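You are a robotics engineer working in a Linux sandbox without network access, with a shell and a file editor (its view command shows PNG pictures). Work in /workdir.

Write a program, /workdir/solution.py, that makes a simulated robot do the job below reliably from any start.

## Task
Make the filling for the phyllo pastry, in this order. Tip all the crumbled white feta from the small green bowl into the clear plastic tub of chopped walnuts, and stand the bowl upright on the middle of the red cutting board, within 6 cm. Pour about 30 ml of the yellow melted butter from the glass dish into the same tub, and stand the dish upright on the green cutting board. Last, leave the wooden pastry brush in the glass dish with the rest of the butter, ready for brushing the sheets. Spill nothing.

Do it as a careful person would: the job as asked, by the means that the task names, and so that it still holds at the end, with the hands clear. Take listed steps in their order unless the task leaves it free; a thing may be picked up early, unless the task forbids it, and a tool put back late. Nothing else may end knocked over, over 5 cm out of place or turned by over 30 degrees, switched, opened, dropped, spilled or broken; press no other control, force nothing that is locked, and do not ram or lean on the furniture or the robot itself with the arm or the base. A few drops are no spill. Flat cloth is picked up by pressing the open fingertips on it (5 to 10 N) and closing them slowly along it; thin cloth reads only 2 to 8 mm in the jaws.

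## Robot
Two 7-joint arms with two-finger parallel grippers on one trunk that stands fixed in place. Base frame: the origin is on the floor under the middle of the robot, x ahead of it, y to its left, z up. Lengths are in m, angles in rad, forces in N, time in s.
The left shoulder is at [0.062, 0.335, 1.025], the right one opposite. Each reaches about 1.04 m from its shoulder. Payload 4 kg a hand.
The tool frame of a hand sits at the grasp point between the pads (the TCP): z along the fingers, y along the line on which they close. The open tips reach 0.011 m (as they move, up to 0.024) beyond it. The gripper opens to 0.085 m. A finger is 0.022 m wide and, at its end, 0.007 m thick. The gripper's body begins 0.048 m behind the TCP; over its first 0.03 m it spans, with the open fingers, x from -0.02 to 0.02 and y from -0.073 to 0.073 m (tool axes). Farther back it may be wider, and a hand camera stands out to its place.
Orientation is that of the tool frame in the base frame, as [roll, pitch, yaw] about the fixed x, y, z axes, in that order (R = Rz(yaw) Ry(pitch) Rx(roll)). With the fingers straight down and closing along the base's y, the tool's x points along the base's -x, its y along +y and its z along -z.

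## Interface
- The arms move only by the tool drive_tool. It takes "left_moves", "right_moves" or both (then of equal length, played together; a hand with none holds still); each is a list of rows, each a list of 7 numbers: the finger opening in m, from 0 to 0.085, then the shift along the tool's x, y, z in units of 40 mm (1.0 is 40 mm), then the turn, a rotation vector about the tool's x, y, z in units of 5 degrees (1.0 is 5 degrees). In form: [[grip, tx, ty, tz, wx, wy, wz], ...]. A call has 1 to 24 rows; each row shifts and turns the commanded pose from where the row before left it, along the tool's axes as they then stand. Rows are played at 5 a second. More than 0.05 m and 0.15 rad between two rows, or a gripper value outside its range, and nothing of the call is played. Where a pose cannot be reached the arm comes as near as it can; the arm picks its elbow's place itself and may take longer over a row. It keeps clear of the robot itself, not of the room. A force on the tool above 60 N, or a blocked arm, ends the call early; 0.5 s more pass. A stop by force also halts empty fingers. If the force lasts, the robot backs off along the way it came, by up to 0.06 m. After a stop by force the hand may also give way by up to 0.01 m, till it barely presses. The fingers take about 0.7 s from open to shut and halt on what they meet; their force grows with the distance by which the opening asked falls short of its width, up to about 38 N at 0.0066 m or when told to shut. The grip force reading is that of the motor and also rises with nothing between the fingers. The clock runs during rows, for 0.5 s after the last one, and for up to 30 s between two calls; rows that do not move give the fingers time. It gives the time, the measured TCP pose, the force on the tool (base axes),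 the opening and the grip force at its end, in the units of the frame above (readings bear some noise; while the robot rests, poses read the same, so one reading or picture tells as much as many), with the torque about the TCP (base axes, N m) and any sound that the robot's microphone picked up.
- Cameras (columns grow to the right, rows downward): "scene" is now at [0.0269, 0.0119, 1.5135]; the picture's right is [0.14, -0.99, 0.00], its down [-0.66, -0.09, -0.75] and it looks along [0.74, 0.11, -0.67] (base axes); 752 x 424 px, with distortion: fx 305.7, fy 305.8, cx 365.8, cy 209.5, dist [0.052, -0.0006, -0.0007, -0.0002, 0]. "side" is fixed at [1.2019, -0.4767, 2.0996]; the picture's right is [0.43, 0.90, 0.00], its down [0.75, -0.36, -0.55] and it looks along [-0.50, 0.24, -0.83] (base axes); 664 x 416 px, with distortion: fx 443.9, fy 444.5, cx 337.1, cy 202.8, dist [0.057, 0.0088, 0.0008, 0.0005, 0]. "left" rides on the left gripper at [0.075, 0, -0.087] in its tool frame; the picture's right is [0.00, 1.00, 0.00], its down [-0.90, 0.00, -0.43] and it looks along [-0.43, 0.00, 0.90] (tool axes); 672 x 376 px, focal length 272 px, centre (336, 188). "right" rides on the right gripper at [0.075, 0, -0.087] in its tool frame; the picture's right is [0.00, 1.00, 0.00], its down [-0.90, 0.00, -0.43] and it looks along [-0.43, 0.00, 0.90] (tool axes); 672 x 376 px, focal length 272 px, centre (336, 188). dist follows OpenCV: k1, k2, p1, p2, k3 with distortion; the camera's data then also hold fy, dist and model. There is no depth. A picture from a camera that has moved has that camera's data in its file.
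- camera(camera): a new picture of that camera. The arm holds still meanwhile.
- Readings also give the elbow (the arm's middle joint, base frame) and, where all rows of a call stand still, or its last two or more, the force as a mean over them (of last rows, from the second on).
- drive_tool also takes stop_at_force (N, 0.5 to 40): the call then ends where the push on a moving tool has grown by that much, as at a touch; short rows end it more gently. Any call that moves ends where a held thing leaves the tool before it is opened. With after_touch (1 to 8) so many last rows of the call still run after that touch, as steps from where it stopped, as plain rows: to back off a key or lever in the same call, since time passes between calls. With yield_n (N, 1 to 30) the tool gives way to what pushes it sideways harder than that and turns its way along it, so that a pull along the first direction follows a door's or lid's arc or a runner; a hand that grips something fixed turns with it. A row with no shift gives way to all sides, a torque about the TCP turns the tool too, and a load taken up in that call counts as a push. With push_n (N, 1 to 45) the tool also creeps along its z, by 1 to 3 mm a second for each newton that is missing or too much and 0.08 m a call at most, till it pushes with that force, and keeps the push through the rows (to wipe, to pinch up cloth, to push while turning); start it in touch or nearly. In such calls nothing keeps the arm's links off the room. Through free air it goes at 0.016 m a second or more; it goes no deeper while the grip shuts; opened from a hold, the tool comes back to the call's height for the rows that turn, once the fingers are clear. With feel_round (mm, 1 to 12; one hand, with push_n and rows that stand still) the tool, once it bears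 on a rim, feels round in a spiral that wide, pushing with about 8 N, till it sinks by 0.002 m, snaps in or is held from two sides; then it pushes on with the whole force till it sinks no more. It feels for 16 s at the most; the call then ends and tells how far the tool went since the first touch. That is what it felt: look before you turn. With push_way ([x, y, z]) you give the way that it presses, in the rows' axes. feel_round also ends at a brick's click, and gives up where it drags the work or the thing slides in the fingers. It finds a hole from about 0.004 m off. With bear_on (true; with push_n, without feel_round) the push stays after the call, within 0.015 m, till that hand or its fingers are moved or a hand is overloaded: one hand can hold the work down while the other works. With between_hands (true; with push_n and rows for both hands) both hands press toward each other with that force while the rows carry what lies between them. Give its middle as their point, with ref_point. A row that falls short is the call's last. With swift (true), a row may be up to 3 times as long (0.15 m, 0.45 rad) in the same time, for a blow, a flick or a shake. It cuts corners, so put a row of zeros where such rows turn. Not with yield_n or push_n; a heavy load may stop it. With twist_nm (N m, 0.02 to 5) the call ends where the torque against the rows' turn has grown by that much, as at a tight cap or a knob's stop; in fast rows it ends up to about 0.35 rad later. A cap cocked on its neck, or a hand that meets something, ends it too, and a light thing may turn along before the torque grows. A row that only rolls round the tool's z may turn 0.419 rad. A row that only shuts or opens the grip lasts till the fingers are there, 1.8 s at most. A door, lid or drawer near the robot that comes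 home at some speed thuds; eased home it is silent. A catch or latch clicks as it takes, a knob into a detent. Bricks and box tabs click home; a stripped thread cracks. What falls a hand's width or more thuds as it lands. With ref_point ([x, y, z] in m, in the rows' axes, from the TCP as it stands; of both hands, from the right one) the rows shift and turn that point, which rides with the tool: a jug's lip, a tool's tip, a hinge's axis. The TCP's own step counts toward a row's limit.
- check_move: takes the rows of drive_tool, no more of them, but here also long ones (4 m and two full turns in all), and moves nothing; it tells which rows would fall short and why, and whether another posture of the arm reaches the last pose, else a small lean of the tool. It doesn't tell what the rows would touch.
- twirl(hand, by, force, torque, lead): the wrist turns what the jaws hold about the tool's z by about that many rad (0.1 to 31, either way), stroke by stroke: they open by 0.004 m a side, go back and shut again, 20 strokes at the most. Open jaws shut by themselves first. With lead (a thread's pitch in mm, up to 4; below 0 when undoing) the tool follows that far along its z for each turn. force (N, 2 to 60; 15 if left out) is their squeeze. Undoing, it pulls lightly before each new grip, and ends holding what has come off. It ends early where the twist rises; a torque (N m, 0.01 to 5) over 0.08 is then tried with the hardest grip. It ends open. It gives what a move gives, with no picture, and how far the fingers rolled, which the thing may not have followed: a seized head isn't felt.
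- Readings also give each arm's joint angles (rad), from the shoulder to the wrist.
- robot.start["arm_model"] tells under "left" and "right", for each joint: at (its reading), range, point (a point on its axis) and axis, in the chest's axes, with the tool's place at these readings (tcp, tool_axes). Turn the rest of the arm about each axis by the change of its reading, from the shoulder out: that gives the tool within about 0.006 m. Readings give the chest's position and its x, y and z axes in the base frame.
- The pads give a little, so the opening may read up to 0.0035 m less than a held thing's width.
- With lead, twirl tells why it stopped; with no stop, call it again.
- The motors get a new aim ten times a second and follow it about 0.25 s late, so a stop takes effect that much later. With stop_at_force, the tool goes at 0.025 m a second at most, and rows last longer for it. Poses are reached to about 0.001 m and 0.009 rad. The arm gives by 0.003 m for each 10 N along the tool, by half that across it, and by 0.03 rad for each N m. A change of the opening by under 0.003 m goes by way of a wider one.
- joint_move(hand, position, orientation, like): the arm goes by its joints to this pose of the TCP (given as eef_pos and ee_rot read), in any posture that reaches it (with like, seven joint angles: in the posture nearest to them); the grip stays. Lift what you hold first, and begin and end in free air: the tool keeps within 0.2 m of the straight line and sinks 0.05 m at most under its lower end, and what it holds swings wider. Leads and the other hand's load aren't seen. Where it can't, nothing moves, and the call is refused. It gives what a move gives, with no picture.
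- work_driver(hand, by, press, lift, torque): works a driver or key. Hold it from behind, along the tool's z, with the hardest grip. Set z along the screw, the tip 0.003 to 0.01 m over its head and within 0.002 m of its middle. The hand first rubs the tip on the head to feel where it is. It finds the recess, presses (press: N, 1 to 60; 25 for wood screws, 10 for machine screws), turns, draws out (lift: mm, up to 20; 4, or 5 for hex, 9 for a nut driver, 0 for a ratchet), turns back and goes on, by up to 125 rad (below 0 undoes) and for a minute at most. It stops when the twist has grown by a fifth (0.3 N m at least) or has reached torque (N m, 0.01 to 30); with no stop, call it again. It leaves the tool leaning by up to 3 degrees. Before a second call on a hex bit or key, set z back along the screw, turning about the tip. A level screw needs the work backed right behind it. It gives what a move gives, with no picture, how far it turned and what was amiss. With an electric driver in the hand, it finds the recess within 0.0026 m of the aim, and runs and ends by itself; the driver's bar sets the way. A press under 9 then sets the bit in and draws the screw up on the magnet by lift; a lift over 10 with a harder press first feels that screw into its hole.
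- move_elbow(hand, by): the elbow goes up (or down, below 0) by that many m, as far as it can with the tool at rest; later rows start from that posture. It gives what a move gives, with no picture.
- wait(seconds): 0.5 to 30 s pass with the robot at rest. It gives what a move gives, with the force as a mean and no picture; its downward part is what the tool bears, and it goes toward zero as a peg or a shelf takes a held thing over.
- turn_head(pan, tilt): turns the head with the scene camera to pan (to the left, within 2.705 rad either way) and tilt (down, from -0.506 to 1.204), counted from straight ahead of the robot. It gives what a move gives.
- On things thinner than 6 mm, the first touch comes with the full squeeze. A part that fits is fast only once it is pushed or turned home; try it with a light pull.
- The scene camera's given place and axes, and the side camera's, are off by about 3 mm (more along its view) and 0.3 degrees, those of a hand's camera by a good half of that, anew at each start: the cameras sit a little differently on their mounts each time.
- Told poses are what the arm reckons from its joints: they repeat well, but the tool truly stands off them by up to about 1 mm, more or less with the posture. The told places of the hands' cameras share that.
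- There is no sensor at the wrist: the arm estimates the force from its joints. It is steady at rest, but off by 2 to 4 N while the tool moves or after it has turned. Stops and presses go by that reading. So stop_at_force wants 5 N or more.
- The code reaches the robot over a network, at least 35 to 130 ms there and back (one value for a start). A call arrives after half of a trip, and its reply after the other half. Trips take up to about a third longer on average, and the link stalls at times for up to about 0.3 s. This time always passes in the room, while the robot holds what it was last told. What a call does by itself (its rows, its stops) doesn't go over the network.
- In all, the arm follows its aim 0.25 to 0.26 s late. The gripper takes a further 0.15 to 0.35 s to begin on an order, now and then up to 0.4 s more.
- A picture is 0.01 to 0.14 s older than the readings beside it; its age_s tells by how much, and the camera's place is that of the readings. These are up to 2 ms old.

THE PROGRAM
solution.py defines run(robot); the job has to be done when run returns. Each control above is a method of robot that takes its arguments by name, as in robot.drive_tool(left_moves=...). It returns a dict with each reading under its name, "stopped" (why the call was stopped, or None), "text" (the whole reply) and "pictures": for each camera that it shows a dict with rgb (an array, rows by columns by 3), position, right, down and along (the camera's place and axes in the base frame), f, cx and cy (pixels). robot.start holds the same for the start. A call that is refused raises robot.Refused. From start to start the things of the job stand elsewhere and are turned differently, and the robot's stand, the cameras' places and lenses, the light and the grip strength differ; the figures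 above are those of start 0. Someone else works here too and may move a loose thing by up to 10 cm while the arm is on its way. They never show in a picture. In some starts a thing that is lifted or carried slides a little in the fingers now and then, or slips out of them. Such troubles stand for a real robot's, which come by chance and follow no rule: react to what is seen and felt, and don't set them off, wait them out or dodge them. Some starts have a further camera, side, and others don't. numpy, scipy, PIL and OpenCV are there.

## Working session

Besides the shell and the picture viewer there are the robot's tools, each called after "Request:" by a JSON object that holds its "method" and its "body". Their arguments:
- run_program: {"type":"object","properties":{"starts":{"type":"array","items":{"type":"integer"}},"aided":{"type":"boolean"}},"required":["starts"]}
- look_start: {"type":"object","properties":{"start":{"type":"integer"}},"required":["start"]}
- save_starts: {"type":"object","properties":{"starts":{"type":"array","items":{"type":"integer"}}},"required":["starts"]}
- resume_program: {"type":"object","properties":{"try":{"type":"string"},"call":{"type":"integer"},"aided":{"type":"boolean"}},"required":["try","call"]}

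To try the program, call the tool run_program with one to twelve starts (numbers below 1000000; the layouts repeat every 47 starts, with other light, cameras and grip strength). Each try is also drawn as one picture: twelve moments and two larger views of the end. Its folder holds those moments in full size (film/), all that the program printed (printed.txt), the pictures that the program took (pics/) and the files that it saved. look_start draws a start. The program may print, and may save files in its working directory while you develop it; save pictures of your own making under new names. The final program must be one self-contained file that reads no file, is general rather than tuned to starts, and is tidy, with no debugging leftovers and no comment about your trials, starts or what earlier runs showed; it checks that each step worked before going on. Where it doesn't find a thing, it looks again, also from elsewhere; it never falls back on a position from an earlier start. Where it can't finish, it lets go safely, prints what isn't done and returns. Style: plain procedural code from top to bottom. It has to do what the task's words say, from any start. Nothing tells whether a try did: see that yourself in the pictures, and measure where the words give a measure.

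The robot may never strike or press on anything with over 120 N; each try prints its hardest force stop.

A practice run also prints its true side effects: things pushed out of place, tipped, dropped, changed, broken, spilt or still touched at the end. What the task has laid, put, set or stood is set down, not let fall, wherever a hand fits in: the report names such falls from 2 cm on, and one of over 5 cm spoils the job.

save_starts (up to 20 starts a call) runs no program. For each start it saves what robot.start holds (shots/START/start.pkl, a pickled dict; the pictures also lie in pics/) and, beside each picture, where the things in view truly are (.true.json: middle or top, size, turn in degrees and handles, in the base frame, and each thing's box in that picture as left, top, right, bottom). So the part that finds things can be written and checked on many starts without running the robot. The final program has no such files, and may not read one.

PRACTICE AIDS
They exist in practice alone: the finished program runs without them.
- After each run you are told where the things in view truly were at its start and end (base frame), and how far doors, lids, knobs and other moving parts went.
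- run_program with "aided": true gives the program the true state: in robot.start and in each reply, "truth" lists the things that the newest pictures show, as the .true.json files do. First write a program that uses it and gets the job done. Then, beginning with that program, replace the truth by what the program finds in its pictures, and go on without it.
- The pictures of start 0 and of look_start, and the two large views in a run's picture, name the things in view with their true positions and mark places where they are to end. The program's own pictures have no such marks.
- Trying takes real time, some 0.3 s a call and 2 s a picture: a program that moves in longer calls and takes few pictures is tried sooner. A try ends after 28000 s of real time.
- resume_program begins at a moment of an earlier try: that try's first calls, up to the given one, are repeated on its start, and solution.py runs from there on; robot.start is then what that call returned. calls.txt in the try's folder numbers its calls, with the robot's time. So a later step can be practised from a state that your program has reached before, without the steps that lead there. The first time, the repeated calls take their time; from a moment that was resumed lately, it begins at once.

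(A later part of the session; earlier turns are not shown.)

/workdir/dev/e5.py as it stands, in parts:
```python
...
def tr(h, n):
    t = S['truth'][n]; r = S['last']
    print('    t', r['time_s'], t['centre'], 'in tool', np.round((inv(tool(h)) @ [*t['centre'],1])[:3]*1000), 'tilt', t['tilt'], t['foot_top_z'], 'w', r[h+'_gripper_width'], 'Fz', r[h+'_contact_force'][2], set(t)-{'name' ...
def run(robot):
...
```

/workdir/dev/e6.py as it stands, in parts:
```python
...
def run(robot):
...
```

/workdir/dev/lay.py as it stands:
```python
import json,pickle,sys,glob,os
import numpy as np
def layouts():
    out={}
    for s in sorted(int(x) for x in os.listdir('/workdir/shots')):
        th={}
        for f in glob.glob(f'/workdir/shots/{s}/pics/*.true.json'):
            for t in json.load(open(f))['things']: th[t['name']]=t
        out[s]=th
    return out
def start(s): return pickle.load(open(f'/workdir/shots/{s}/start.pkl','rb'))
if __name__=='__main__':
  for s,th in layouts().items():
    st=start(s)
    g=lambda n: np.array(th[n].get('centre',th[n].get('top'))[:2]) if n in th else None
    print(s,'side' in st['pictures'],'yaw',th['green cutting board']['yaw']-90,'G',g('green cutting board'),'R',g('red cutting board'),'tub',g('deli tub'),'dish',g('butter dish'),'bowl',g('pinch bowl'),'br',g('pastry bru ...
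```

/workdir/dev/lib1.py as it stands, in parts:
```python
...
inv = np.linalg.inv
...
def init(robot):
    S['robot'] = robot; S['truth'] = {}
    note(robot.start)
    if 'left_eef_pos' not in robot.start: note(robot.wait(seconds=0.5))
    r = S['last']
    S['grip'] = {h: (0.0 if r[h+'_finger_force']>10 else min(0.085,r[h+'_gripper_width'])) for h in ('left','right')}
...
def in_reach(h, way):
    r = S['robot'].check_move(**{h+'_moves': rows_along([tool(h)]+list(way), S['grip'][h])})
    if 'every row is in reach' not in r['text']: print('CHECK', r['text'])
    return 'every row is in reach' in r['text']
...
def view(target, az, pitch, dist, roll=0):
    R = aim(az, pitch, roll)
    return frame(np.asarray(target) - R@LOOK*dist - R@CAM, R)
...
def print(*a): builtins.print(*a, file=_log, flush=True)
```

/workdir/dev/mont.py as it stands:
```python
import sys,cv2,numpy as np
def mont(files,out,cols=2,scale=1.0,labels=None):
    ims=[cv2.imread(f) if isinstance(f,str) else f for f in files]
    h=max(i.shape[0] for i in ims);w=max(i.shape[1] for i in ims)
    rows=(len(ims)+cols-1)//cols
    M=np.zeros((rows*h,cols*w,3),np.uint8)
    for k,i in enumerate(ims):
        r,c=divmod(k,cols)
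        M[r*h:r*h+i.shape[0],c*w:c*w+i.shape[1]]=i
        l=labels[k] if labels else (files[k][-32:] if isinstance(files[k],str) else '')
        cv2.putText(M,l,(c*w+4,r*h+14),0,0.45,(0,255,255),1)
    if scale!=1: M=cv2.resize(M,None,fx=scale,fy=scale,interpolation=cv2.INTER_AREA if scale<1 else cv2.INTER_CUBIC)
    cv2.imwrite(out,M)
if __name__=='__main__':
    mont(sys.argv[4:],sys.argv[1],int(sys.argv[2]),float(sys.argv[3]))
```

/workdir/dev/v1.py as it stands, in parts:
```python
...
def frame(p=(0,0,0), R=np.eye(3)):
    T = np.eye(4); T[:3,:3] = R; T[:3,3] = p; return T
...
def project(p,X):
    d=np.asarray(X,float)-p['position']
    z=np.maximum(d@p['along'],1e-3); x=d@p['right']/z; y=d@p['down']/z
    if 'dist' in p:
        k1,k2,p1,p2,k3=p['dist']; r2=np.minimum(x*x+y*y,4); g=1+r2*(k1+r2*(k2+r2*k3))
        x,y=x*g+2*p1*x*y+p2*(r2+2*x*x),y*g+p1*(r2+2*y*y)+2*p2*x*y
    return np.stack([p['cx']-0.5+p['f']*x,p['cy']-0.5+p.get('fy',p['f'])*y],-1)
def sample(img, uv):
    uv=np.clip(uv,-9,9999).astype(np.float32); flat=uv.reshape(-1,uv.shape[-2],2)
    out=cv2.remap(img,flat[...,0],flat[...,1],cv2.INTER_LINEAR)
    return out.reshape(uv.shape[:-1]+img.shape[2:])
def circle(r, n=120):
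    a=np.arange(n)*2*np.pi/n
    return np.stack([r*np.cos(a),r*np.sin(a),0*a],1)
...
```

View /workdir/dev/m1.png

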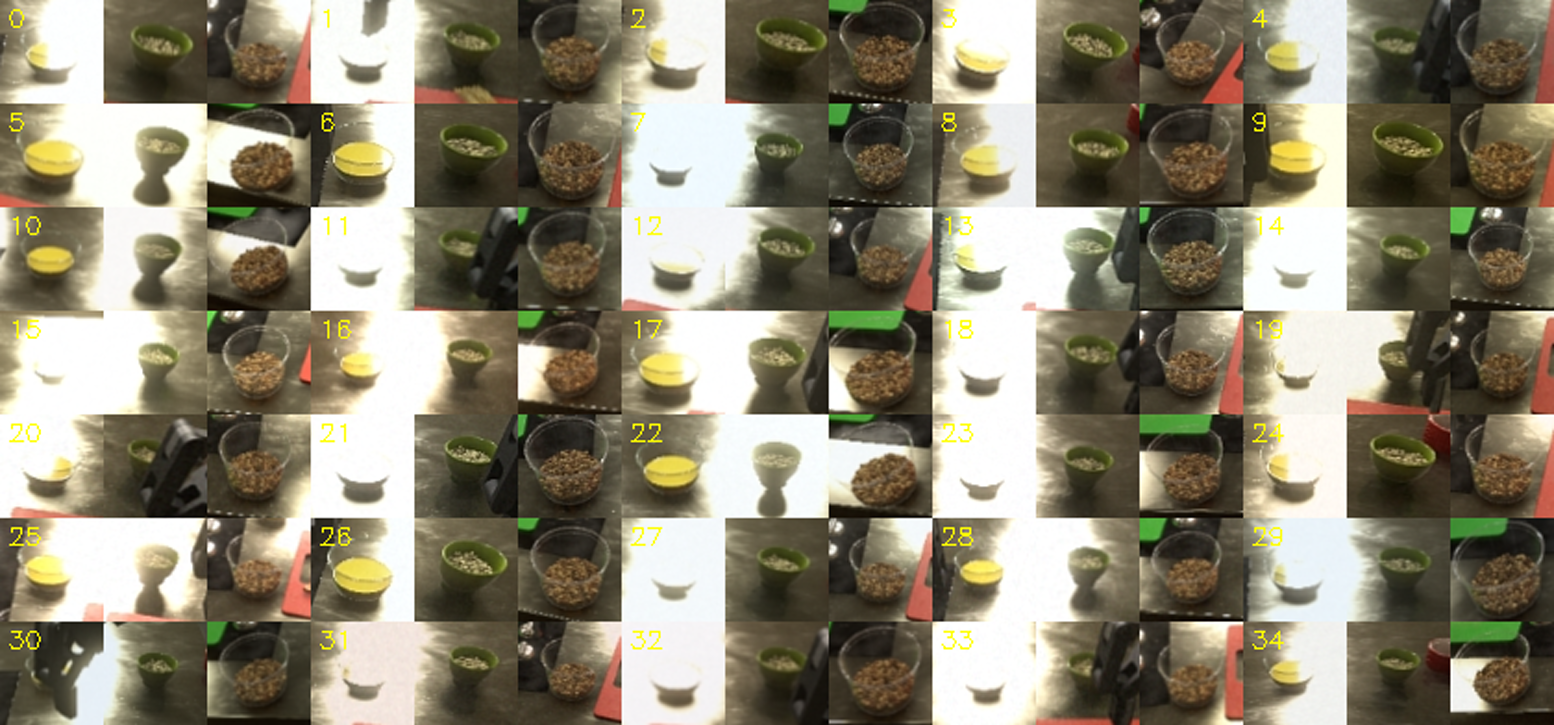

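```bash
mkdir -p /workdir/src && cd /workdir/src && cat > a_head.py <<'E'
"""Makes the phyllo filling: the feta and 30 ml of butter go into the tub of walnuts.

Poses are 4 x 4 matrices in the base frame. A vessel's frame lies in the middle of its rim.
The brush's frame lies in its middle, with x toward the bristles. A "hold" is the pose of the
tool in the frame of the thing that it grips.
"""
from itertools import product
from types import SimpleNamespace

import cv2
import numpy as np
from numpy.linalg import inv, norm
from scipy import ndimage
from scipy.spatial.transform import Rotation

DEG = np.pi / 180
UP = np.array([0.0, 0.0, 1.0])

# The things of the job. A vessel's outline lists (radius, height) from its rim to its foot.
COUNTER = 0.94
FREE_AIR = COUNTER + 0.105
RED = SimpleNamespace(name="red board", size=(0.405, 0.276), top=COUNTER + 0.012)
GREEN = SimpleNamespace(name="green board", size=(0.400, 0.305), top=COUNTER + 0.016)
TUB = SimpleNamespace(name="tub", radius=0.061, height=0.083)
BOWL = SimpleNamespace(
    name="bowl", radius=0.046, height=0.056, wall=0.044, lean=10 * DEG, deepest=0.018,
    outline=np.array([(0.046, 0), (0.042, -0.026), (0.026, -0.056)]),
    pitches=(42, 48, 36, 55, 30), lip=35 * DEG, lead=-0.02, dry_tilt=52 * DEG, full_tilt=132 * DEG)
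DISH = SimpleNamespace(
    name="dish", radius=0.0612, height=0.054, wall=0.059, lean=15 * DEG, deepest=0.03,
    outline=np.array([(0.0625, 0), (0.053, -0.034), (0.046, -0.054)]),
    pitches=(48, 44, 55, 40, 36), lip=25 * DEG, lead=0.01, dry_tilt=22 * DEG, full_tilt=42 * DEG)
DISH_FLOOR, DISH_FLOOR_RADIUS = -0.047, 0.0455
BRUSH = SimpleNamespace(name="brush", height=0.005, tip=0.115, grip=-0.065)
BUTTER_ML = 30

# The robot. HAND_BALLS covers the hand with spheres (x, y, z, radius) in the tool frame.
OUTWARD = {"left": 1, "right": -1}
SHOULDER = {hand: np.array([0.06, 0.33 * sign, 1.025]) for hand, sign in OUTWARD.items()}
UPPER_ARM, FOREARM, HAND_LENGTH = 0.4208, 0.3143, 0.3095
HAND_BALLS = np.array([
    (0, 0.017, 0.008, 0.011), (0, -0.017, 0.008, 0.011), (0, 0.036, -0.032, 0.015),
    (0, -0.036, -0.032, 0.015), (0, 0.045, -0.07, 0.025), (0, -0.045, -0.07, 0.025),
    (0, 0, -0.11, 0.04), (0.08, 0, -0.098, 0.032), (0.056, 0.028, -0.165, 0.027),
    (0.056, -0.028, -0.165, 0.027), (0, 0, -0.17, 0.05), (0, 0, -0.24, 0.06), (0, 0, -0.31, 0.07)])
LENS, LENS_AXIS = np.array([0.075, 0, -0.087]), np.array([-0.43, 0, 0.903])
RIM_OPENING, HANDLE_OPENING = 0.026, 0.045

# What is known at the moment; run() fills it in.
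now = SimpleNamespace()


class Setback(Exception):
    """A step did not go as planned."""


# ---------------------------------------------------------------- geometry

def unit(vectors):
    return vectors / (norm(vectors, axis=-1, keepdims=True) + 1e-12)


def ramp(x, low, high):
    """0 up to low and 1 from high on, whichever of the two is larger."""
    return np.clip((x - low) / (high - low), 0, 1)


def heading(angle):
    return np.stack([np.cos(angle), np.sin(angle), np.zeros_like(angle)], -1)


def bearing(vectors):
    return np.arctan2(vectors[..., 1], vectors[..., 0])


def all_round(count):
    return np.arange(count) * 2 * np.pi / count


def shifted(shift):
    pose = np.tile(np.eye(4), np.shape(shift)[:-1] + (1, 1))
    pose[..., :3, 3] = shift
    return pose


def turned(vector):
    vector = np.asarray(vector, float)
    pose = shifted(np.zeros_like(vector))
    pose[..., :3, :3] = Rotation.from_rotvec(vector.reshape(-1, 3)).as_matrix().reshape(vector.shape + (3,))
    return pose


def yawed(angle):
    return turned(np.multiply.outer(angle, UP))


def pitched(angle):
    return turned(np.multiply.outer(angle, [0, 1, 0]))


def raised(pose, height):
    return shifted(UP * height) @ pose


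def pointing(yaw, pitch):
    """The tool's turn with the fingers along yaw, pitch below level, and the camera on top."""
    return yawed(yaw) @ pitched(np.add(pitch, np.pi / 2)) @ yawed(np.pi)


def placed(pose, points):
    return np.asarray(points) @ pose[:3, :3].T + pose[:3, 3]


def step_between(start, end):
    step = inv(start) @ end
    return step[:3, 3], Rotation.from_matrix(step[:3, :3]).as_rotvec()


def blend(start, end, share):
    shift, turn = step_between(start, end)
    return start @ shifted(shift * share) @ turned(turn * share)


def tilt_of(pose):
    return np.arccos(min(1.0, pose[2, 2]))


def where(thing):
    return now.poses[thing.name][:3, 3]


def margin_on(board, points):
    """How far the points lie inside the board's edges."""
    local = placed(inv(now.poses[board.name]), points)
    return (np.array(board.size) / 2 - abs(local[..., :2])).min(-1)


def standing(thing, points):
    """The points, brought to the height of the thing's frame when it rests there."""
    points = np.array(points, float)
    ground = np.full(points.shape[:-1], COUNTER)
    for board in (RED, GREEN):
        ground = np.where(margin_on(board, points) > 0, board.top, ground)
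    points[..., 2] = ground + thing.height
    return points


def gap_to_brush(brush, points):
    """Level distance from the points to the brush's middle line."""
    local = placed(inv(brush), points)
    return np.hypot(np.maximum(0, abs(local[..., 0]) - BRUSH.tip), local[..., 1])


E
cat > c_motion.py <<'E'
# ---------------------------------------------------------------- moving the arms

def tool_pose(hand):
    turn = Rotation.from_euler("xyz", now.readings[hand + "_ee_rot"]).as_rotvec()
    return shifted(now.readings[hand + "_eef_pos"]) @ turned(turn)


def wrist_of(hand, poses):
    """Where the wrist is, seen from the shoulder."""
    return poses[..., :3, 3] - HAND_LENGTH * poses[..., :3, 2] - SHOULDER[hand]


def balls_of(poses):
    return HAND_BALLS[:, :3] @ np.swapaxes(poses[..., :3, :3], -1, -2) + poses[..., None, :3, 3]


def other_vessels(thing):
    return [v for v in (TUB, BOWL, DISH) if v is not thing and v.name in now.poses]


def effort(hand, poses, thing=None):
    """How near each tool pose comes to the arm's limits or to anything but the thing in hand.

    It is infinite where the pose will not do.
    """
    wrist = wrist_of(hand, poses)
    span, out = norm(wrist, axis=-1), norm(wrist[..., :2], axis=-1)
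    at_wrist = np.arccos(np.clip((span ** 2 + FOREARM ** 2 - UPPER_ARM ** 2) / (2 * span * FOREARM), -1, 1))
    joint = inv(pointing(bearing(wrist), at_wrist - np.arctan2(wrist[..., 2], out))) @ poses
    bend = np.arccos(np.clip(joint[..., 2, 2], -1, 1))
    roll = np.arctan2(joint[..., 1, 0] - joint[..., 0, 1], joint[..., 0, 0] + joint[..., 1, 1])
    balls = balls_of(poses)
    gaps = np.minimum(balls[..., 2] - COUNTER + 0.002, balls[..., 0] - 0.04)
    for vessel in other_vessels(thing):
        offset = balls - where(vessel)
        beside = np.maximum(0, norm(offset[..., :2], axis=-1) - vessel.radius)
        gaps = np.minimum(gaps, np.hypot(beside, np.maximum(0, offset[..., 2])) - 0.008)
    loads = np.array([
        ramp(span, 0.69, 0.728), ramp(span, 0.40, 0.29), ramp(out, 0.24, 0.10), ramp(bend, 1.2, 1.97),
        ramp(abs(roll), 1.5, 2.9), ramp((gaps - HAND_BALLS[:, 3]).min(-1), 0.02, 0)])
    return np.where(loads.max(0) < 1, (loads ** 2).sum(0), np.inf)


def cheapest(costs, count):
    """Indices of the lowest finite costs, lowest first."""
    order = np.argsort(costs, axis=None)[:count]
    return [np.unravel_index(i, costs.shape) for i in order if np.isfinite(costs.flat[i])]


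def rows_along(poses, opening):
    steps = [step_between(start, end) for start, end in zip(poses, poses[1:])]
    return [[opening, *(shift / 0.04).tolist(), *(turn / (5 * DEG)).tolist()] for shift, turn in steps]


def in_reach(hand, way):
    rows = rows_along([tool_pose(hand), *way], now.opening[hand])
    return "every row is in reach" in now.robot.check_move(**{hand + "_moves": rows})["text"]


def drive(hand, way, speed, spin, **options):
    """Leads the tool through the poses, easing in and out. Gives why it stopped early, if it did."""
    way = [tool_pose(hand), *way]
    steps = [step_between(start, end) for start, end in zip(way, way[1:])]
    marks = np.cumsum([0] + [5 * max(norm(shift) / speed, norm(turn) / spin, 1e-6) for shift, turn in steps])
    calls = int(np.ceil(marks[-1] / 21))
    count = int(np.ceil(marks[-1] / calls + 3))
    pace = np.minimum(4, np.minimum(np.arange(count) + 1, count - np.arange(count)))
    for call in range(calls):
        poses = [tool_pose(hand)]
        for at in np.interp((call + np.cumsum(pace) / pace.sum()) / calls, marks / marks[-1], range(len(way))):
            leg = min(int(at), len(way) - 2)
            poses.append(blend(way[leg], way[leg + 1], at - leg))
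        now.readings = now.robot.drive_tool(**{hand + "_moves": rows_along(poses, now.opening[hand])}, **options)
        if now.readings["stopped"]:
            break
    return now.readings["stopped"]


def move(hand, way, speed=0.24, spin=0.72):
    """Like drive, but the tool has to arrive, and with what it held."""
    stopped = drive(hand, way, speed, spin)
    if now.held and (now.readings[hand + "_gripper_width"] < 0.002 or "left the tool" in (stopped or "")):
        lost, now.held = now.held, None
        raise Setback(f"the {lost.name} slipped out of the fingers")
    shift, turn = step_between(way[-1], tool_pose(hand))
    if stopped or norm(shift) > 0.008 or norm(turn) > 4 * DEG:
        raise Setback(stopped or f"the {hand} hand fell short")


def set_fingers(hand, opening):
    now.opening[hand] = opening
    now.readings = now.robot.drive_tool(**{hand + "_moves": [[opening, 0, 0, 0, 0, 0, 0]]})
    return now.readings[hand + "_gripper_width"]


def aloft(hand, pose, thing=None, hold=None):
    """The pose, raised till hand and load are in free air, and drawn in as far as the reach demands."""
    lowest = (balls_of(pose)[:, 2] - HAND_BALLS[:, 3]).min()
    if thing is BRUSH:
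        lowest = min(lowest, placed(pose @ inv(hold), [BRUSH.tip, 0, -0.015])[2])
    elif thing:
        lowest = min(lowest, (pose @ inv(hold))[2, 3] - thing.height)
    rise = max(0, FREE_AIR - lowest)
    wrist = wrist_of(hand, pose)
    farthest = np.sqrt(max(0.01, max(norm(wrist) - 0.1 * rise, 0.69) ** 2 - (wrist[2] + rise) ** 2))
    return shifted(UP * rise - heading(bearing(wrist)) * max(0, norm(wrist[:2]) - farthest)) @ pose


def route(hand, start, goal, thing=None, hold=None):
    """Up into free air, round the shoulder, and down to the goal."""
    ends = [aloft(hand, pose, thing, hold) for pose in (start, goal)]
    angles = [bearing(wrist_of(hand, pose)) for pose in ends]
    shoulder, wrist = shifted(SHOULDER[hand]), shifted([0, 0, HAND_LENGTH])
    first, last = [inv(shoulder @ yawed(angle)) @ pose @ inv(wrist) for angle, pose in zip(angles, ends)]
    sweep = [shoulder @ yawed(np.interp(share, (0, 1), angles)) @ blend(first, last, share) @ wrist
             for share in np.linspace(0, 1, 5)]
    return [aloft(hand, pose, thing, hold) for pose in sweep] + [goal]


def route_to(hand, goal):
    return route(hand, tool_pose(hand), goal, now.held, now.hold)


def swing(hand, goal):
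    """Takes the empty hand to a pose high in the air by the joints, which also unwinds the arm."""
    start = tool_pose(hand)
    if start[2, 3] < FREE_AIR + 0.14:
        high = aloft(hand, start)
        drive(hand, [high, raised(high, FREE_AIR + 0.16 - high[2, 3])], 0.24, 0.72)
    now.readings = now.robot.joint_move(
        hand=hand, position=goal[:3, 3].tolist(),
        orientation=Rotation.from_matrix(goal[:3, :3]).as_euler("xyz").tolist(),
        like=[-float(bearing(wrist_of(hand, goal))), 0.3, 0, 1.2, 0, 1.3, 0])
    if now.readings["stopped"]:
        raise Setback(now.readings["stopped"])


def park(hand, unwind=False):
    """Takes the empty hand up and aside, out of the other's way and out of the head's view."""
    rest = shifted([0.36, 0.66 * OUTWARD[hand], 1.25]) @ pointing(0.83 * OUTWARD[hand], 65 * DEG)
    way = route_to(hand, rest)
    if unwind or not in_reach(hand, way):
        swing(hand, rest)
    else:
        move(hand, way)
    now.out.discard(hand)


def travel(hand, goal):
    """Takes the empty hand to the goal, once the other is parked."""
    for other in now.out - {hand}:
        park(other)
    if not in_reach(hand, route_to(hand, goal)):
        park(hand, unwind=True)
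    now.out.add(hand)
    move(hand, route_to(hand, goal))


E
```

```text
(no output)
```

```bash
cd /workdir/dev; cat > t7.py <<'E'
from lay import *
from v1 import *
np.set_printoptions(precision=2,suppress=True,linewidth=200)
L=layouts()
def st(p,X):
    c=sample(p['rgb'].astype(np.float32),project(p,X)); R,G,B=c.T
    return np.array([np.median((R-G)/(R+G+10)),np.median((np.minimum(R,G)-B)/(np.maximum(R,G)+15)),np.median(c.max(1))/255])
out={k:[] for k in ('walnut','bowl','butter','counter','red','scuff','green','brush','bristle')}
for s,th in L.items():
  for cam in ('scene','side'):
    P=start(s)['pictures']
    if cam not in P: continue
    p=P[cam]; c=lambda n: np.array(th[n].get('centre',th[n].get('top')))
    out['walnut'].append(st(p,c('deli tub')+circle(0.025)-UP*0.022))
    if cam=='scene':
        out['bowl'].append(st(p,c('pinch bowl')+circle(0.043)+UP*0.026))
    out['butter'].append(st(p,c('butter dish')+circle(0.03)-UP*0.005))
    r=c('red cutting board'); g=c('green cutting board')
    out['red'].append(st(p,r+circle(0.125))); out['green'].append(st(p,g+circle(0.13))); out['scuff'].append(st(p,r+circle(0.04)))
    out['counter'].append(st(p,c('pinch bowl')+circle(0.12)-UP*0.028))
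    a=th['pastry brush']['yaw']*DEG; h=np.array([np.cos(a),np.sin(a),0])
    out['brush'].append(st(p,c('pastry brush')+np.linspace(-0.09,0.03,40)[:,None]*h+UP*.004))
    out['bristle'].append(st(p,c('pastry brush')+np.linspace(0.07,0.1,40)[:,None]*h+UP*.004))
for k,v in out.items():
    q=np.percentile(v,[3,20,50,80,97],axis=0).T
    print(k.ljust(8),'hue',q[0],'yel',q[1],'val',q[2])
E
python3 t7.py; cd ..; python3 dev/mont.py dev/m1.png 3 0.8 runs/003_start3/pics/0{04,06,08,10,14}_right.png runs/005_start0/pics/0{09,18,22,26,44}_right.png runs/005_start0/pics/045_left.png runs/003_start3/pics/048_left.png
```

```text
walnut   hue [0.1  0.11 0.12 0.13 0.15] yel [0.23 0.24 0.25 0.27 0.29] val [0.35 0.41 0.45 0.54 0.59]
bowl     hue [-0.03 -0.02  0.    0.02  0.03] yel [0.15 0.23 0.33 0.41 0.53] val [0.23 0.28 0.38 0.53 0.84]
butter   hue [-0.01  0.    0.03  0.05  0.06] yel [-0.02  0.01  0.51  0.61  0.62] val [0.83 0.9  0.97 1.   1.  ]
counter  hue [-0.    0.02  0.04  0.06  0.07] yel [0.1  0.16 0.2  0.23 0.26] val [0.2  0.22 0.29 0.39 0.88]
red      hue [0.27 0.3  0.34 0.41 0.43] yel [0.1  0.11 0.13 0.15 0.16] val [0.59 0.65 0.69 0.75 0.89]
scuff    hue [0.13 0.15 0.17 0.2  0.22] yel [0.15 0.16 0.18 0.2  0.23] val [0.57 0.62 0.66 0.73 0.85]
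green    hue [-0.36 -0.33 -0.29 -0.24 -0.21] yel [0.1  0.15 0.17 0.2  0.22] val [0.53 0.57 0.61 0.65 0.74]
brush    hue [0.08 0.11 0.14 0.16 0.17] yel [0.19 0.23 0.3  0.33 0.35] val [0.7  0.75 0.83 0.9  0.99]
bristle  hue [0.06 0.08 0.09 0.11 0.12] yel [0.29 0.33 0.35 0.37 0.41] val [0.42 0.51 0.59 0.68 0.9 ]
```

View /workdir/dev/m1.png

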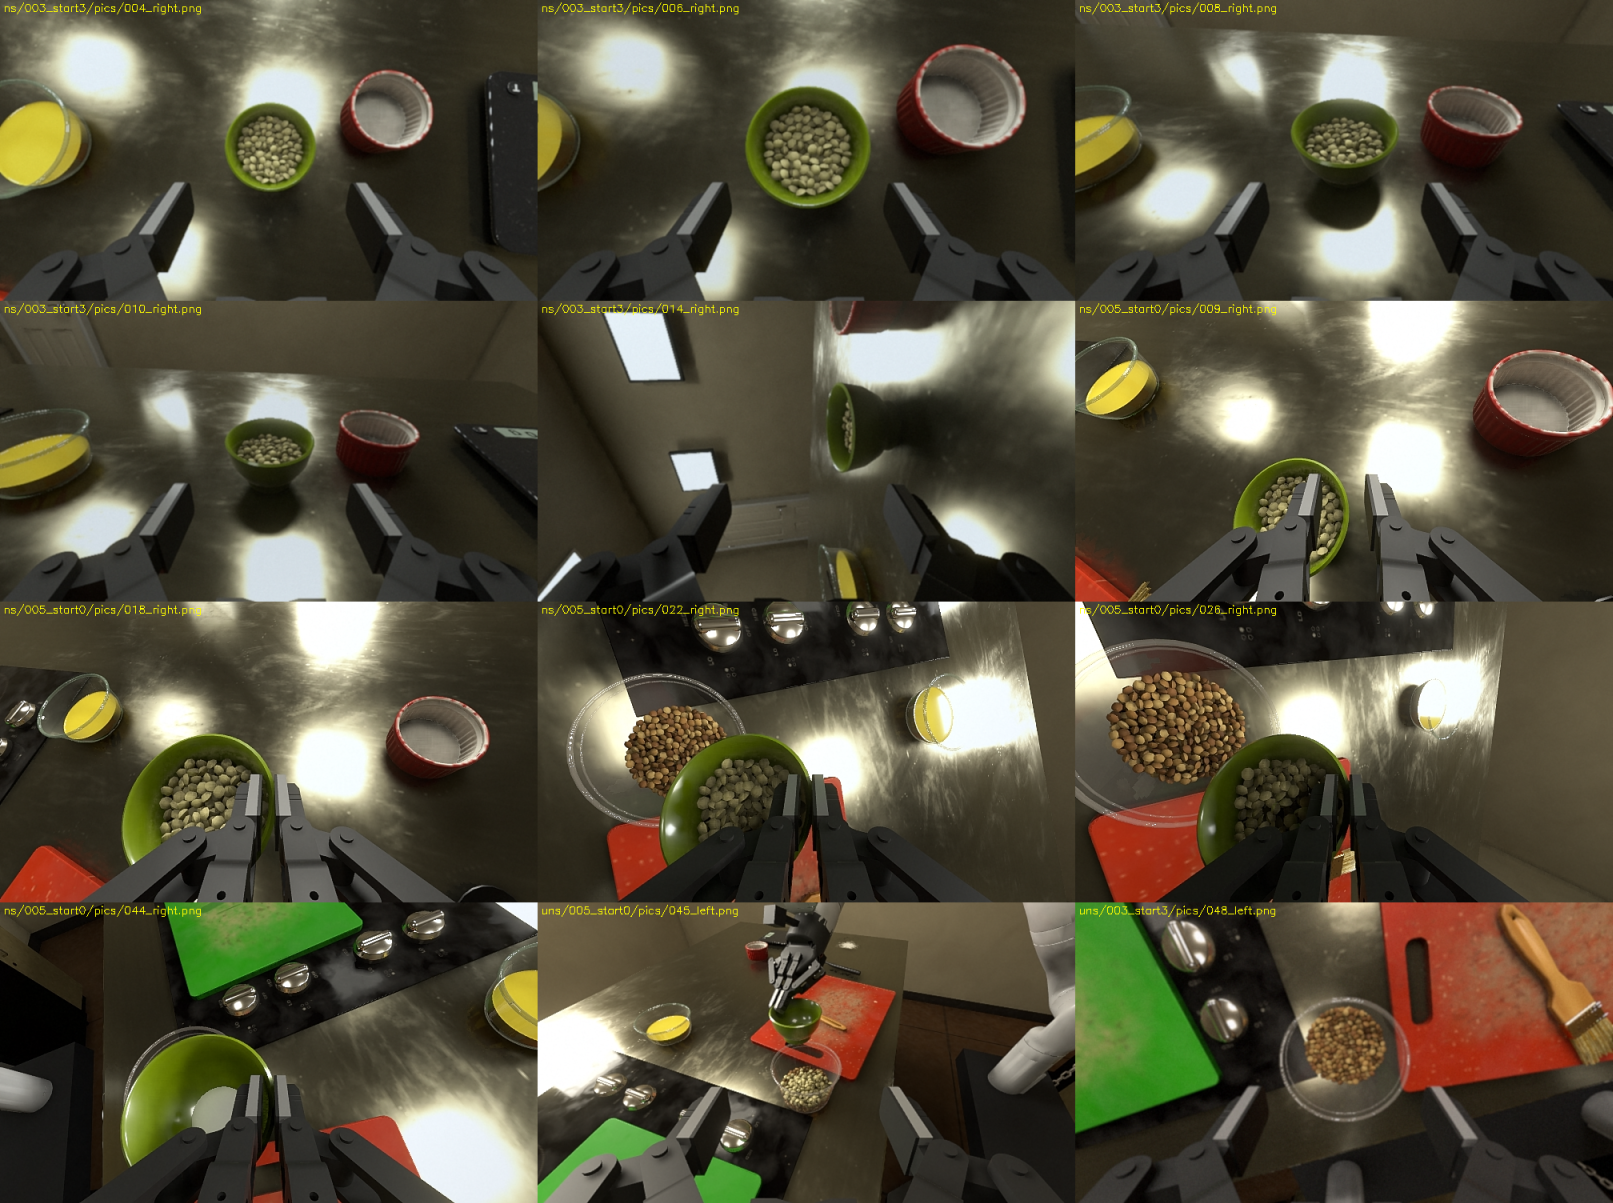

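```bash
cd /workdir/src && cat > b_vision.py <<'E'
# ---------------------------------------------------------------- reading pictures

def project(picture, points):
    offset = np.asarray(points) - picture["position"]
    depth = np.maximum(offset @ picture["along"], 1e-3)
    x, y = offset @ picture["right"] / depth, offset @ picture["down"] / depth
    if "dist" in picture:
        k1, k2, p1, p2, k3 = picture["dist"]
        r2 = np.minimum(x * x + y * y, 4)
        gain = 1 + r2 * (k1 + r2 * (k2 + r2 * k3))
        x, y = x * gain + 2 * p1 * x * y + p2 * (r2 + 2 * x * x), y * gain + 2 * p2 * x * y + p1 * (r2 + 2 * y * y)
    return np.stack([picture["cx"] + picture["f"] * x, picture["cy"] + picture.get("fy", picture["f"]) * y], -1) - 0.5


def sample(image, pixels):
    grid = np.clip(pixels, -9, 9999).astype(np.float32).reshape(-1, pixels.shape[-2], 2)
    parts = [cv2.remap(image, part, None, cv2.INTER_LINEAR) for part in np.array_split(grid, len(grid) // 30000 + 1)]
    return np.concatenate(parts).reshape(pixels.shape[:-1] + image.shape[2:])


def ring(radius, height=0.0, count=20):
    return radius * heading(all_round(count)) + height * UP


def blurred(image, sigma):
    return cv2.GaussianBlur(image, (0, 0), sigma)


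def own_shapes(hand):
    """Point clouds of the fingers and of the vessel in them, which hide part of the hand's view."""
    tool, half = tool_pose(hand), now.readings[hand + "_gripper_width"] / 2
    tip = 0.023 - 0.013 * (abs(half) / 0.0425) ** 2.5
    finger = [(0, 0), (0.008, 0), (0.013, -0.02), (0.013, -0.08), (0, -0.08)]
    knuckle = [(0.002, -0.045), (0.034, -0.045), (0.052, -0.075), (0.002, -0.075)]
    return [placed(tool, [(x, side * (half + y), tip + z) for y, z in part for x in (-0.012, 0.012)])
            for part in (finger, knuckle) for side in (1, -1)]


def masked(picture, shapes):
    """The picture with the outlines of the shapes marked as hidden."""
    hidden = np.zeros(picture["open"].shape, np.uint8)
    for shape in shapes:
        cv2.fillConvexPoly(hidden, cv2.convexHull(np.round(project(picture, shape)).astype(np.int32)), 1)
    hidden = cv2.dilate(hidden, np.ones((7, 7), np.uint8), borderValue=1)
    return {**picture, "open": picture["open"] * (1 - hidden)}


def with_materials(picture):
    """The picture with maps, from 0 to 1, of how much each pixel looks like each material."""
    smooth = blurred(picture["rgb"].astype(np.float32), 0.8)
    red, green, blue = cv2.split(smooth)
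    warmth = (red - green) / (red + green + 10)
    yellow = (np.minimum(red, green) - blue) / (np.maximum(red, green) + 15)
    down, across = np.gradient(np.log(smooth.mean(2) + 20))
    xx, yy, xy = blurred(across * across, 2), blurred(down * down, 2), blurred(across * down, 2)
    grain = np.sqrt(np.maximum(0, (xx + yy) / 2 - np.hypot((xx - yy) / 2, xy)))
    return {
        **picture, "smooth": smooth, "yellow": yellow, "open": np.ones_like(red),
        RED.name: ramp(warmth, 0.2, 0.26) * ramp(red, 70, 100) * ramp(yellow, 0.26, 0.2),
        GREEN.name: ramp(warmth, -0.12, -0.18) * ramp(green, 50, 80),
        "olive": ramp(yellow, 0.28, 0.42) * ramp(warmth, 0.02, -0.01) * ramp(warmth, -0.2, -0.14),
        "butter": (ramp(yellow, 0.33, 0.48) * ramp(warmth, -0.04, -0.01) * ramp(warmth, 0.14, 0.1)
                   * ramp(red, 100, 140)),
        "glare": ramp(smooth.min(2), 150, 210),
        "crumbs": ramp(grain, 0.008, 0.02) * ramp(blurred(yellow, 2), 0.1, 0.18),
        "wood": ramp(yellow, 0.19, 0.32) * ramp(warmth, 0.03, 0.07) * ramp(warmth, 0.32, 0.24) * ramp(red, 60, 100)}


def take_picture(camera):
    picture = with_materials(now.robot.camera(camera=camera)["pictures"][camera])
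    return masked(picture, own_shapes(camera) if camera in SHOULDER else [])


def share_of(picture, material, poses, points):
    """For each pose: which share of these points of it shows the material. Hidden ones count for little."""
    pixels = project(picture, points @ np.swapaxes(poses[:, :3, :3], 1, 2) + poses[:, None, :3, 3])
    seen = sample(picture["open"], pixels)
    return (sample(picture[material], pixels) * seen).mean(1) / (0.25 + 0.75 * seen.mean(1))


def likeness(picture, thing, poses):
    """For each pose: how much the picture looks like the thing standing there, from 0 to 1."""
    if thing is BRUSH:
        stations = [(-0.105, 0.007), (-0.09, 0.01), (-0.07, 0.0105), (-0.05, 0.009), (-0.03, 0.007), (-0.01, 0.01),
                    (0.012, 0.021), (0.03, 0.021), (0.075, 0.021), (0.105, 0.021)]
        inside = [(x, side * half * 0.6, 0.002) for x, half in stations for side in (1, -1)]
        outside = [(x, side * (half + 0.005), 0.002) for x, half in stations for side in (1, -1)]
        outside += [(-0.121, 0, 0), (0.122, 0.01, 0), (0.122, -0.01, 0)]
        return share_of(picture, "wood", poses, inside) - share_of(picture, "wood", poses, outside)
    if thing is BOWL:
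        return (share_of(picture, "olive", poses, ring(0.041, -0.003))
                - share_of(picture, "olive", poses, ring(0.054, -0.003)))
    if thing is DISH:
        pool = np.vstack([ring(0.043, -0.034), ring(0.025, -0.034, 8)])
        butter = share_of(picture, "butter", poses, pool)
        return (butter + np.minimum(2 * butter, 0.7 * share_of(picture, "glare", poses, pool))
                - share_of(picture, "butter", poses, ring(0.06, -0.036)))
    heap, around = np.vstack([ring(0.038, -0.06), ring(0.018, -0.06, 8)]), ring(0.058, -0.06)
    return (share_of(picture, "crumbs", poses, heap) - 0.5 * share_of(picture, "crumbs", poses, around)
            - share_of(picture, "olive", poses, np.vstack([heap, ring(0.047, -0.06)])))


def square(reach, step):
    line = np.arange(-reach, reach + step / 2, step)
    return np.stack(np.meshgrid(line, line, [0]), -1).reshape(-1, 3)


def best_match(picture, thing, near, reach):
    """The likeliest pose of the resting thing within reach of a point, and its likeness."""
    spots, yaws = standing(thing, near + square(reach, 0.008)), np.zeros(1)
    if thing is BRUSH:
        wooden = share_of(picture, "wood", shifted(spots), ring(0.004, 0, 3))
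        spots, yaws = spots[np.argsort(-wooden)[:400]], all_round(60)
    poses = (shifted(spots)[:, None] @ yawed(yaws)).reshape(-1, 4, 4)
    best = poses[likeness(picture, thing, poses).argmax()]
    shifts, turns = square(0.012, 0.0015), np.arange(-6, 7) * DEG if thing is BRUSH else np.zeros(1)
    poses = (best @ shifted(shifts)[:, None] @ yawed(turns)).reshape(-1, 4, 4)
    scores = likeness(picture, thing, poses).reshape(len(shifts), len(turns))
    weights = np.exp((scores - scores.max()) / 0.02)
    weights /= weights.sum()
    return best @ shifted(weights.sum(1) @ shifts) @ yawed(weights.sum(0) @ turns), scores.max()


def rim_evidence(picture, vessel, pixels, normals, widths):
    """How much the picture looks like the vessel's rim at each of the pixels.

    The bowl's rim is the edge of its green; a clear vessel's is a band unlike both of its sides.
    """
    shades = np.log(picture["smooth"] + 20) @ np.float32([[1 / 3, -2.5, -0.8], [1 / 3, 2.5, -0.8], [1 / 3, 0, 1.6]])
    along = (normals[:, ::-1] * [1, -1])[:, None]
    offsets = ([0 * widths - 1.5, 0 * widths + 1.5] if vessel is BOWL
               else [-0.2 * widths, -0.5 * widths - 1.2, 0.2 * widths, 0.5 * widths + 1.2])
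    seen = [np.median([sample(shades, pixels + (normals * offset[:, None])[:, None] + step * along)
                       for step in (-2, 0, 2)], 0) for offset in offsets]
    if vessel is BOWL:
        green = [sample(picture["olive"], pixels + step * normals[:, None]) for step in (-2.5, 2.5)]
        contrast = norm(seen[0] - seen[1], axis=-1)
        return contrast / (contrast + 0.3) * (0.3 + 0.7 * green[0]) * (1 - 0.6 * green[1])
    inner, outer = seen[0] - seen[1], seen[2] - seen[3]
    contrast = (np.minimum(norm(inner, axis=-1), norm(outer, axis=-1))
                * np.clip((unit(inner) * unit(outer)).sum(-1), 0, 1))
    return contrast / (contrast + 0.12)


def nudged(pose, change):
    return shifted(change[:3]) @ pose @ turned([change[3], change[4], 0])


def fit_rim(picture, vessel, pose, doubt):
    """Fits the vessel's pose to its rim in the picture. Gives it with the strength of the fit.

    The doubt is how far the given pose may be off in x, y, z and in its two tilts.
    """
    rim, doubt, chance = ring(vessel.radius, 0, 120), np.array(doubt), np.random.default_rng(0)
    each = np.arange(len(rim))
    for shrink in (1, 0.3):
        pixels = project(picture, placed(pose, rim))
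        normals = unit(np.roll(pixels, -1, 0) - np.roll(pixels, 1, 0))[:, ::-1] * [1, -1]
        normals *= np.sign(((pixels - pixels.mean(0)) * normals).sum())
        slopes = np.stack([((project(picture, placed(nudged(pose, 1e-4 * axis), rim)) - pixels) * normals).sum(1)
                           for axis in np.eye(5)], 1) / 1e-4
        widths, slopes = 0.004 * norm(slopes[:, :3], axis=1), slopes * doubt * shrink
        seen = sample(picture["open"], pixels) > 0.99
        if seen.mean() < 0.2:
            return pose, 0.0
        span = int(np.clip(2.5 * np.median(norm(slopes[seen], axis=1)) + 4, 6, 60))
        offsets = np.arange(-span, span + 0.1, 0.5)
        across = pixels[:, None] + normals[:, None] * offsets[:, None]
        seen = sample(picture["open"], across) > 0.99
        evidence = rim_evidence(picture, vessel, across, normals, widths) * seen
        changes = np.zeros((1, 5))
        for scatter, blur in ((1, 3), (0.4, 2), (0.15, 1.5), (0.06, 1)):
            changes = np.vstack([changes, chance.choice(changes, 2000) + scatter * chance.standard_normal((2000, 5))])
            hits = np.clip(np.round(2 * (changes @ slopes.T + span)).astype(int), 0, len(offsets) - 1)
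            scores = ndimage.gaussian_filter1d(np.where(seen, evidence, 0.15), blur, axis=1)[each, hits].mean(1)
            changes = changes[np.argsort(0.003 * shrink * (changes ** 2).sum(1) - scores)[:25]]
        change = changes[0]
        for _ in range(4):
            expected = slopes @ change
            pull = evidence ** 3 * np.exp(-0.5 * ((offsets - expected[:, None]) / 1.5) ** 2)
            misses = (pull * offsets).sum(1) / (pull.sum(1) + 1e-9) - expected
            hits = np.clip(np.round(2 * (expected + span)).astype(int), 0, len(offsets) - 1)
            weighted = slopes.T * evidence[each, hits] / (1 + misses ** 2)
            change = change + np.linalg.solve(weighted @ slopes + 0.01 * np.eye(5), weighted @ misses)
        pose = nudged(pose, change * doubt * shrink)
    return pose, evidence[each, hits].sum() / max(30, seen[each, hits].sum())


def recognise(picture, thing, near, reach):
    """Notes where the resting thing is, if the picture shows it beyond doubt. Tells whether it does."""
    pose, score = best_match(picture, thing, near, reach)
    sure = score > 0.35
    if thing is not BRUSH:
        pose, strength = fit_rim(picture, thing, pose, (0.005, 0.005, 0.0005, 0, 0))
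        sure = score > 0.2 and strength > 0.25
    if sure:
        now.poses[thing.name] = pose
    return sure


def glimpse(picture, thing, near, reach):
    """Notes roughly where the thing is, if the picture shows it from afar. Tells whether it does."""
    pose, score = best_match(picture, thing, near, reach)
    if score > 0.3:
        now.poses[thing.name] = pose
    return score > 0.3


def recognise_board(picture, board):
    """Notes the board's pose, with x along its length, if the picture shows all of its extent."""
    grid = square(1.1, 0.003) + [0.3, 0, board.top]
    side = round(len(grid) ** 0.5)
    coloured = sample(picture[board.name], project(picture, grid.reshape(side, side, 3))) > 0.5
    coloured = ndimage.binary_opening(coloured, iterations=2)
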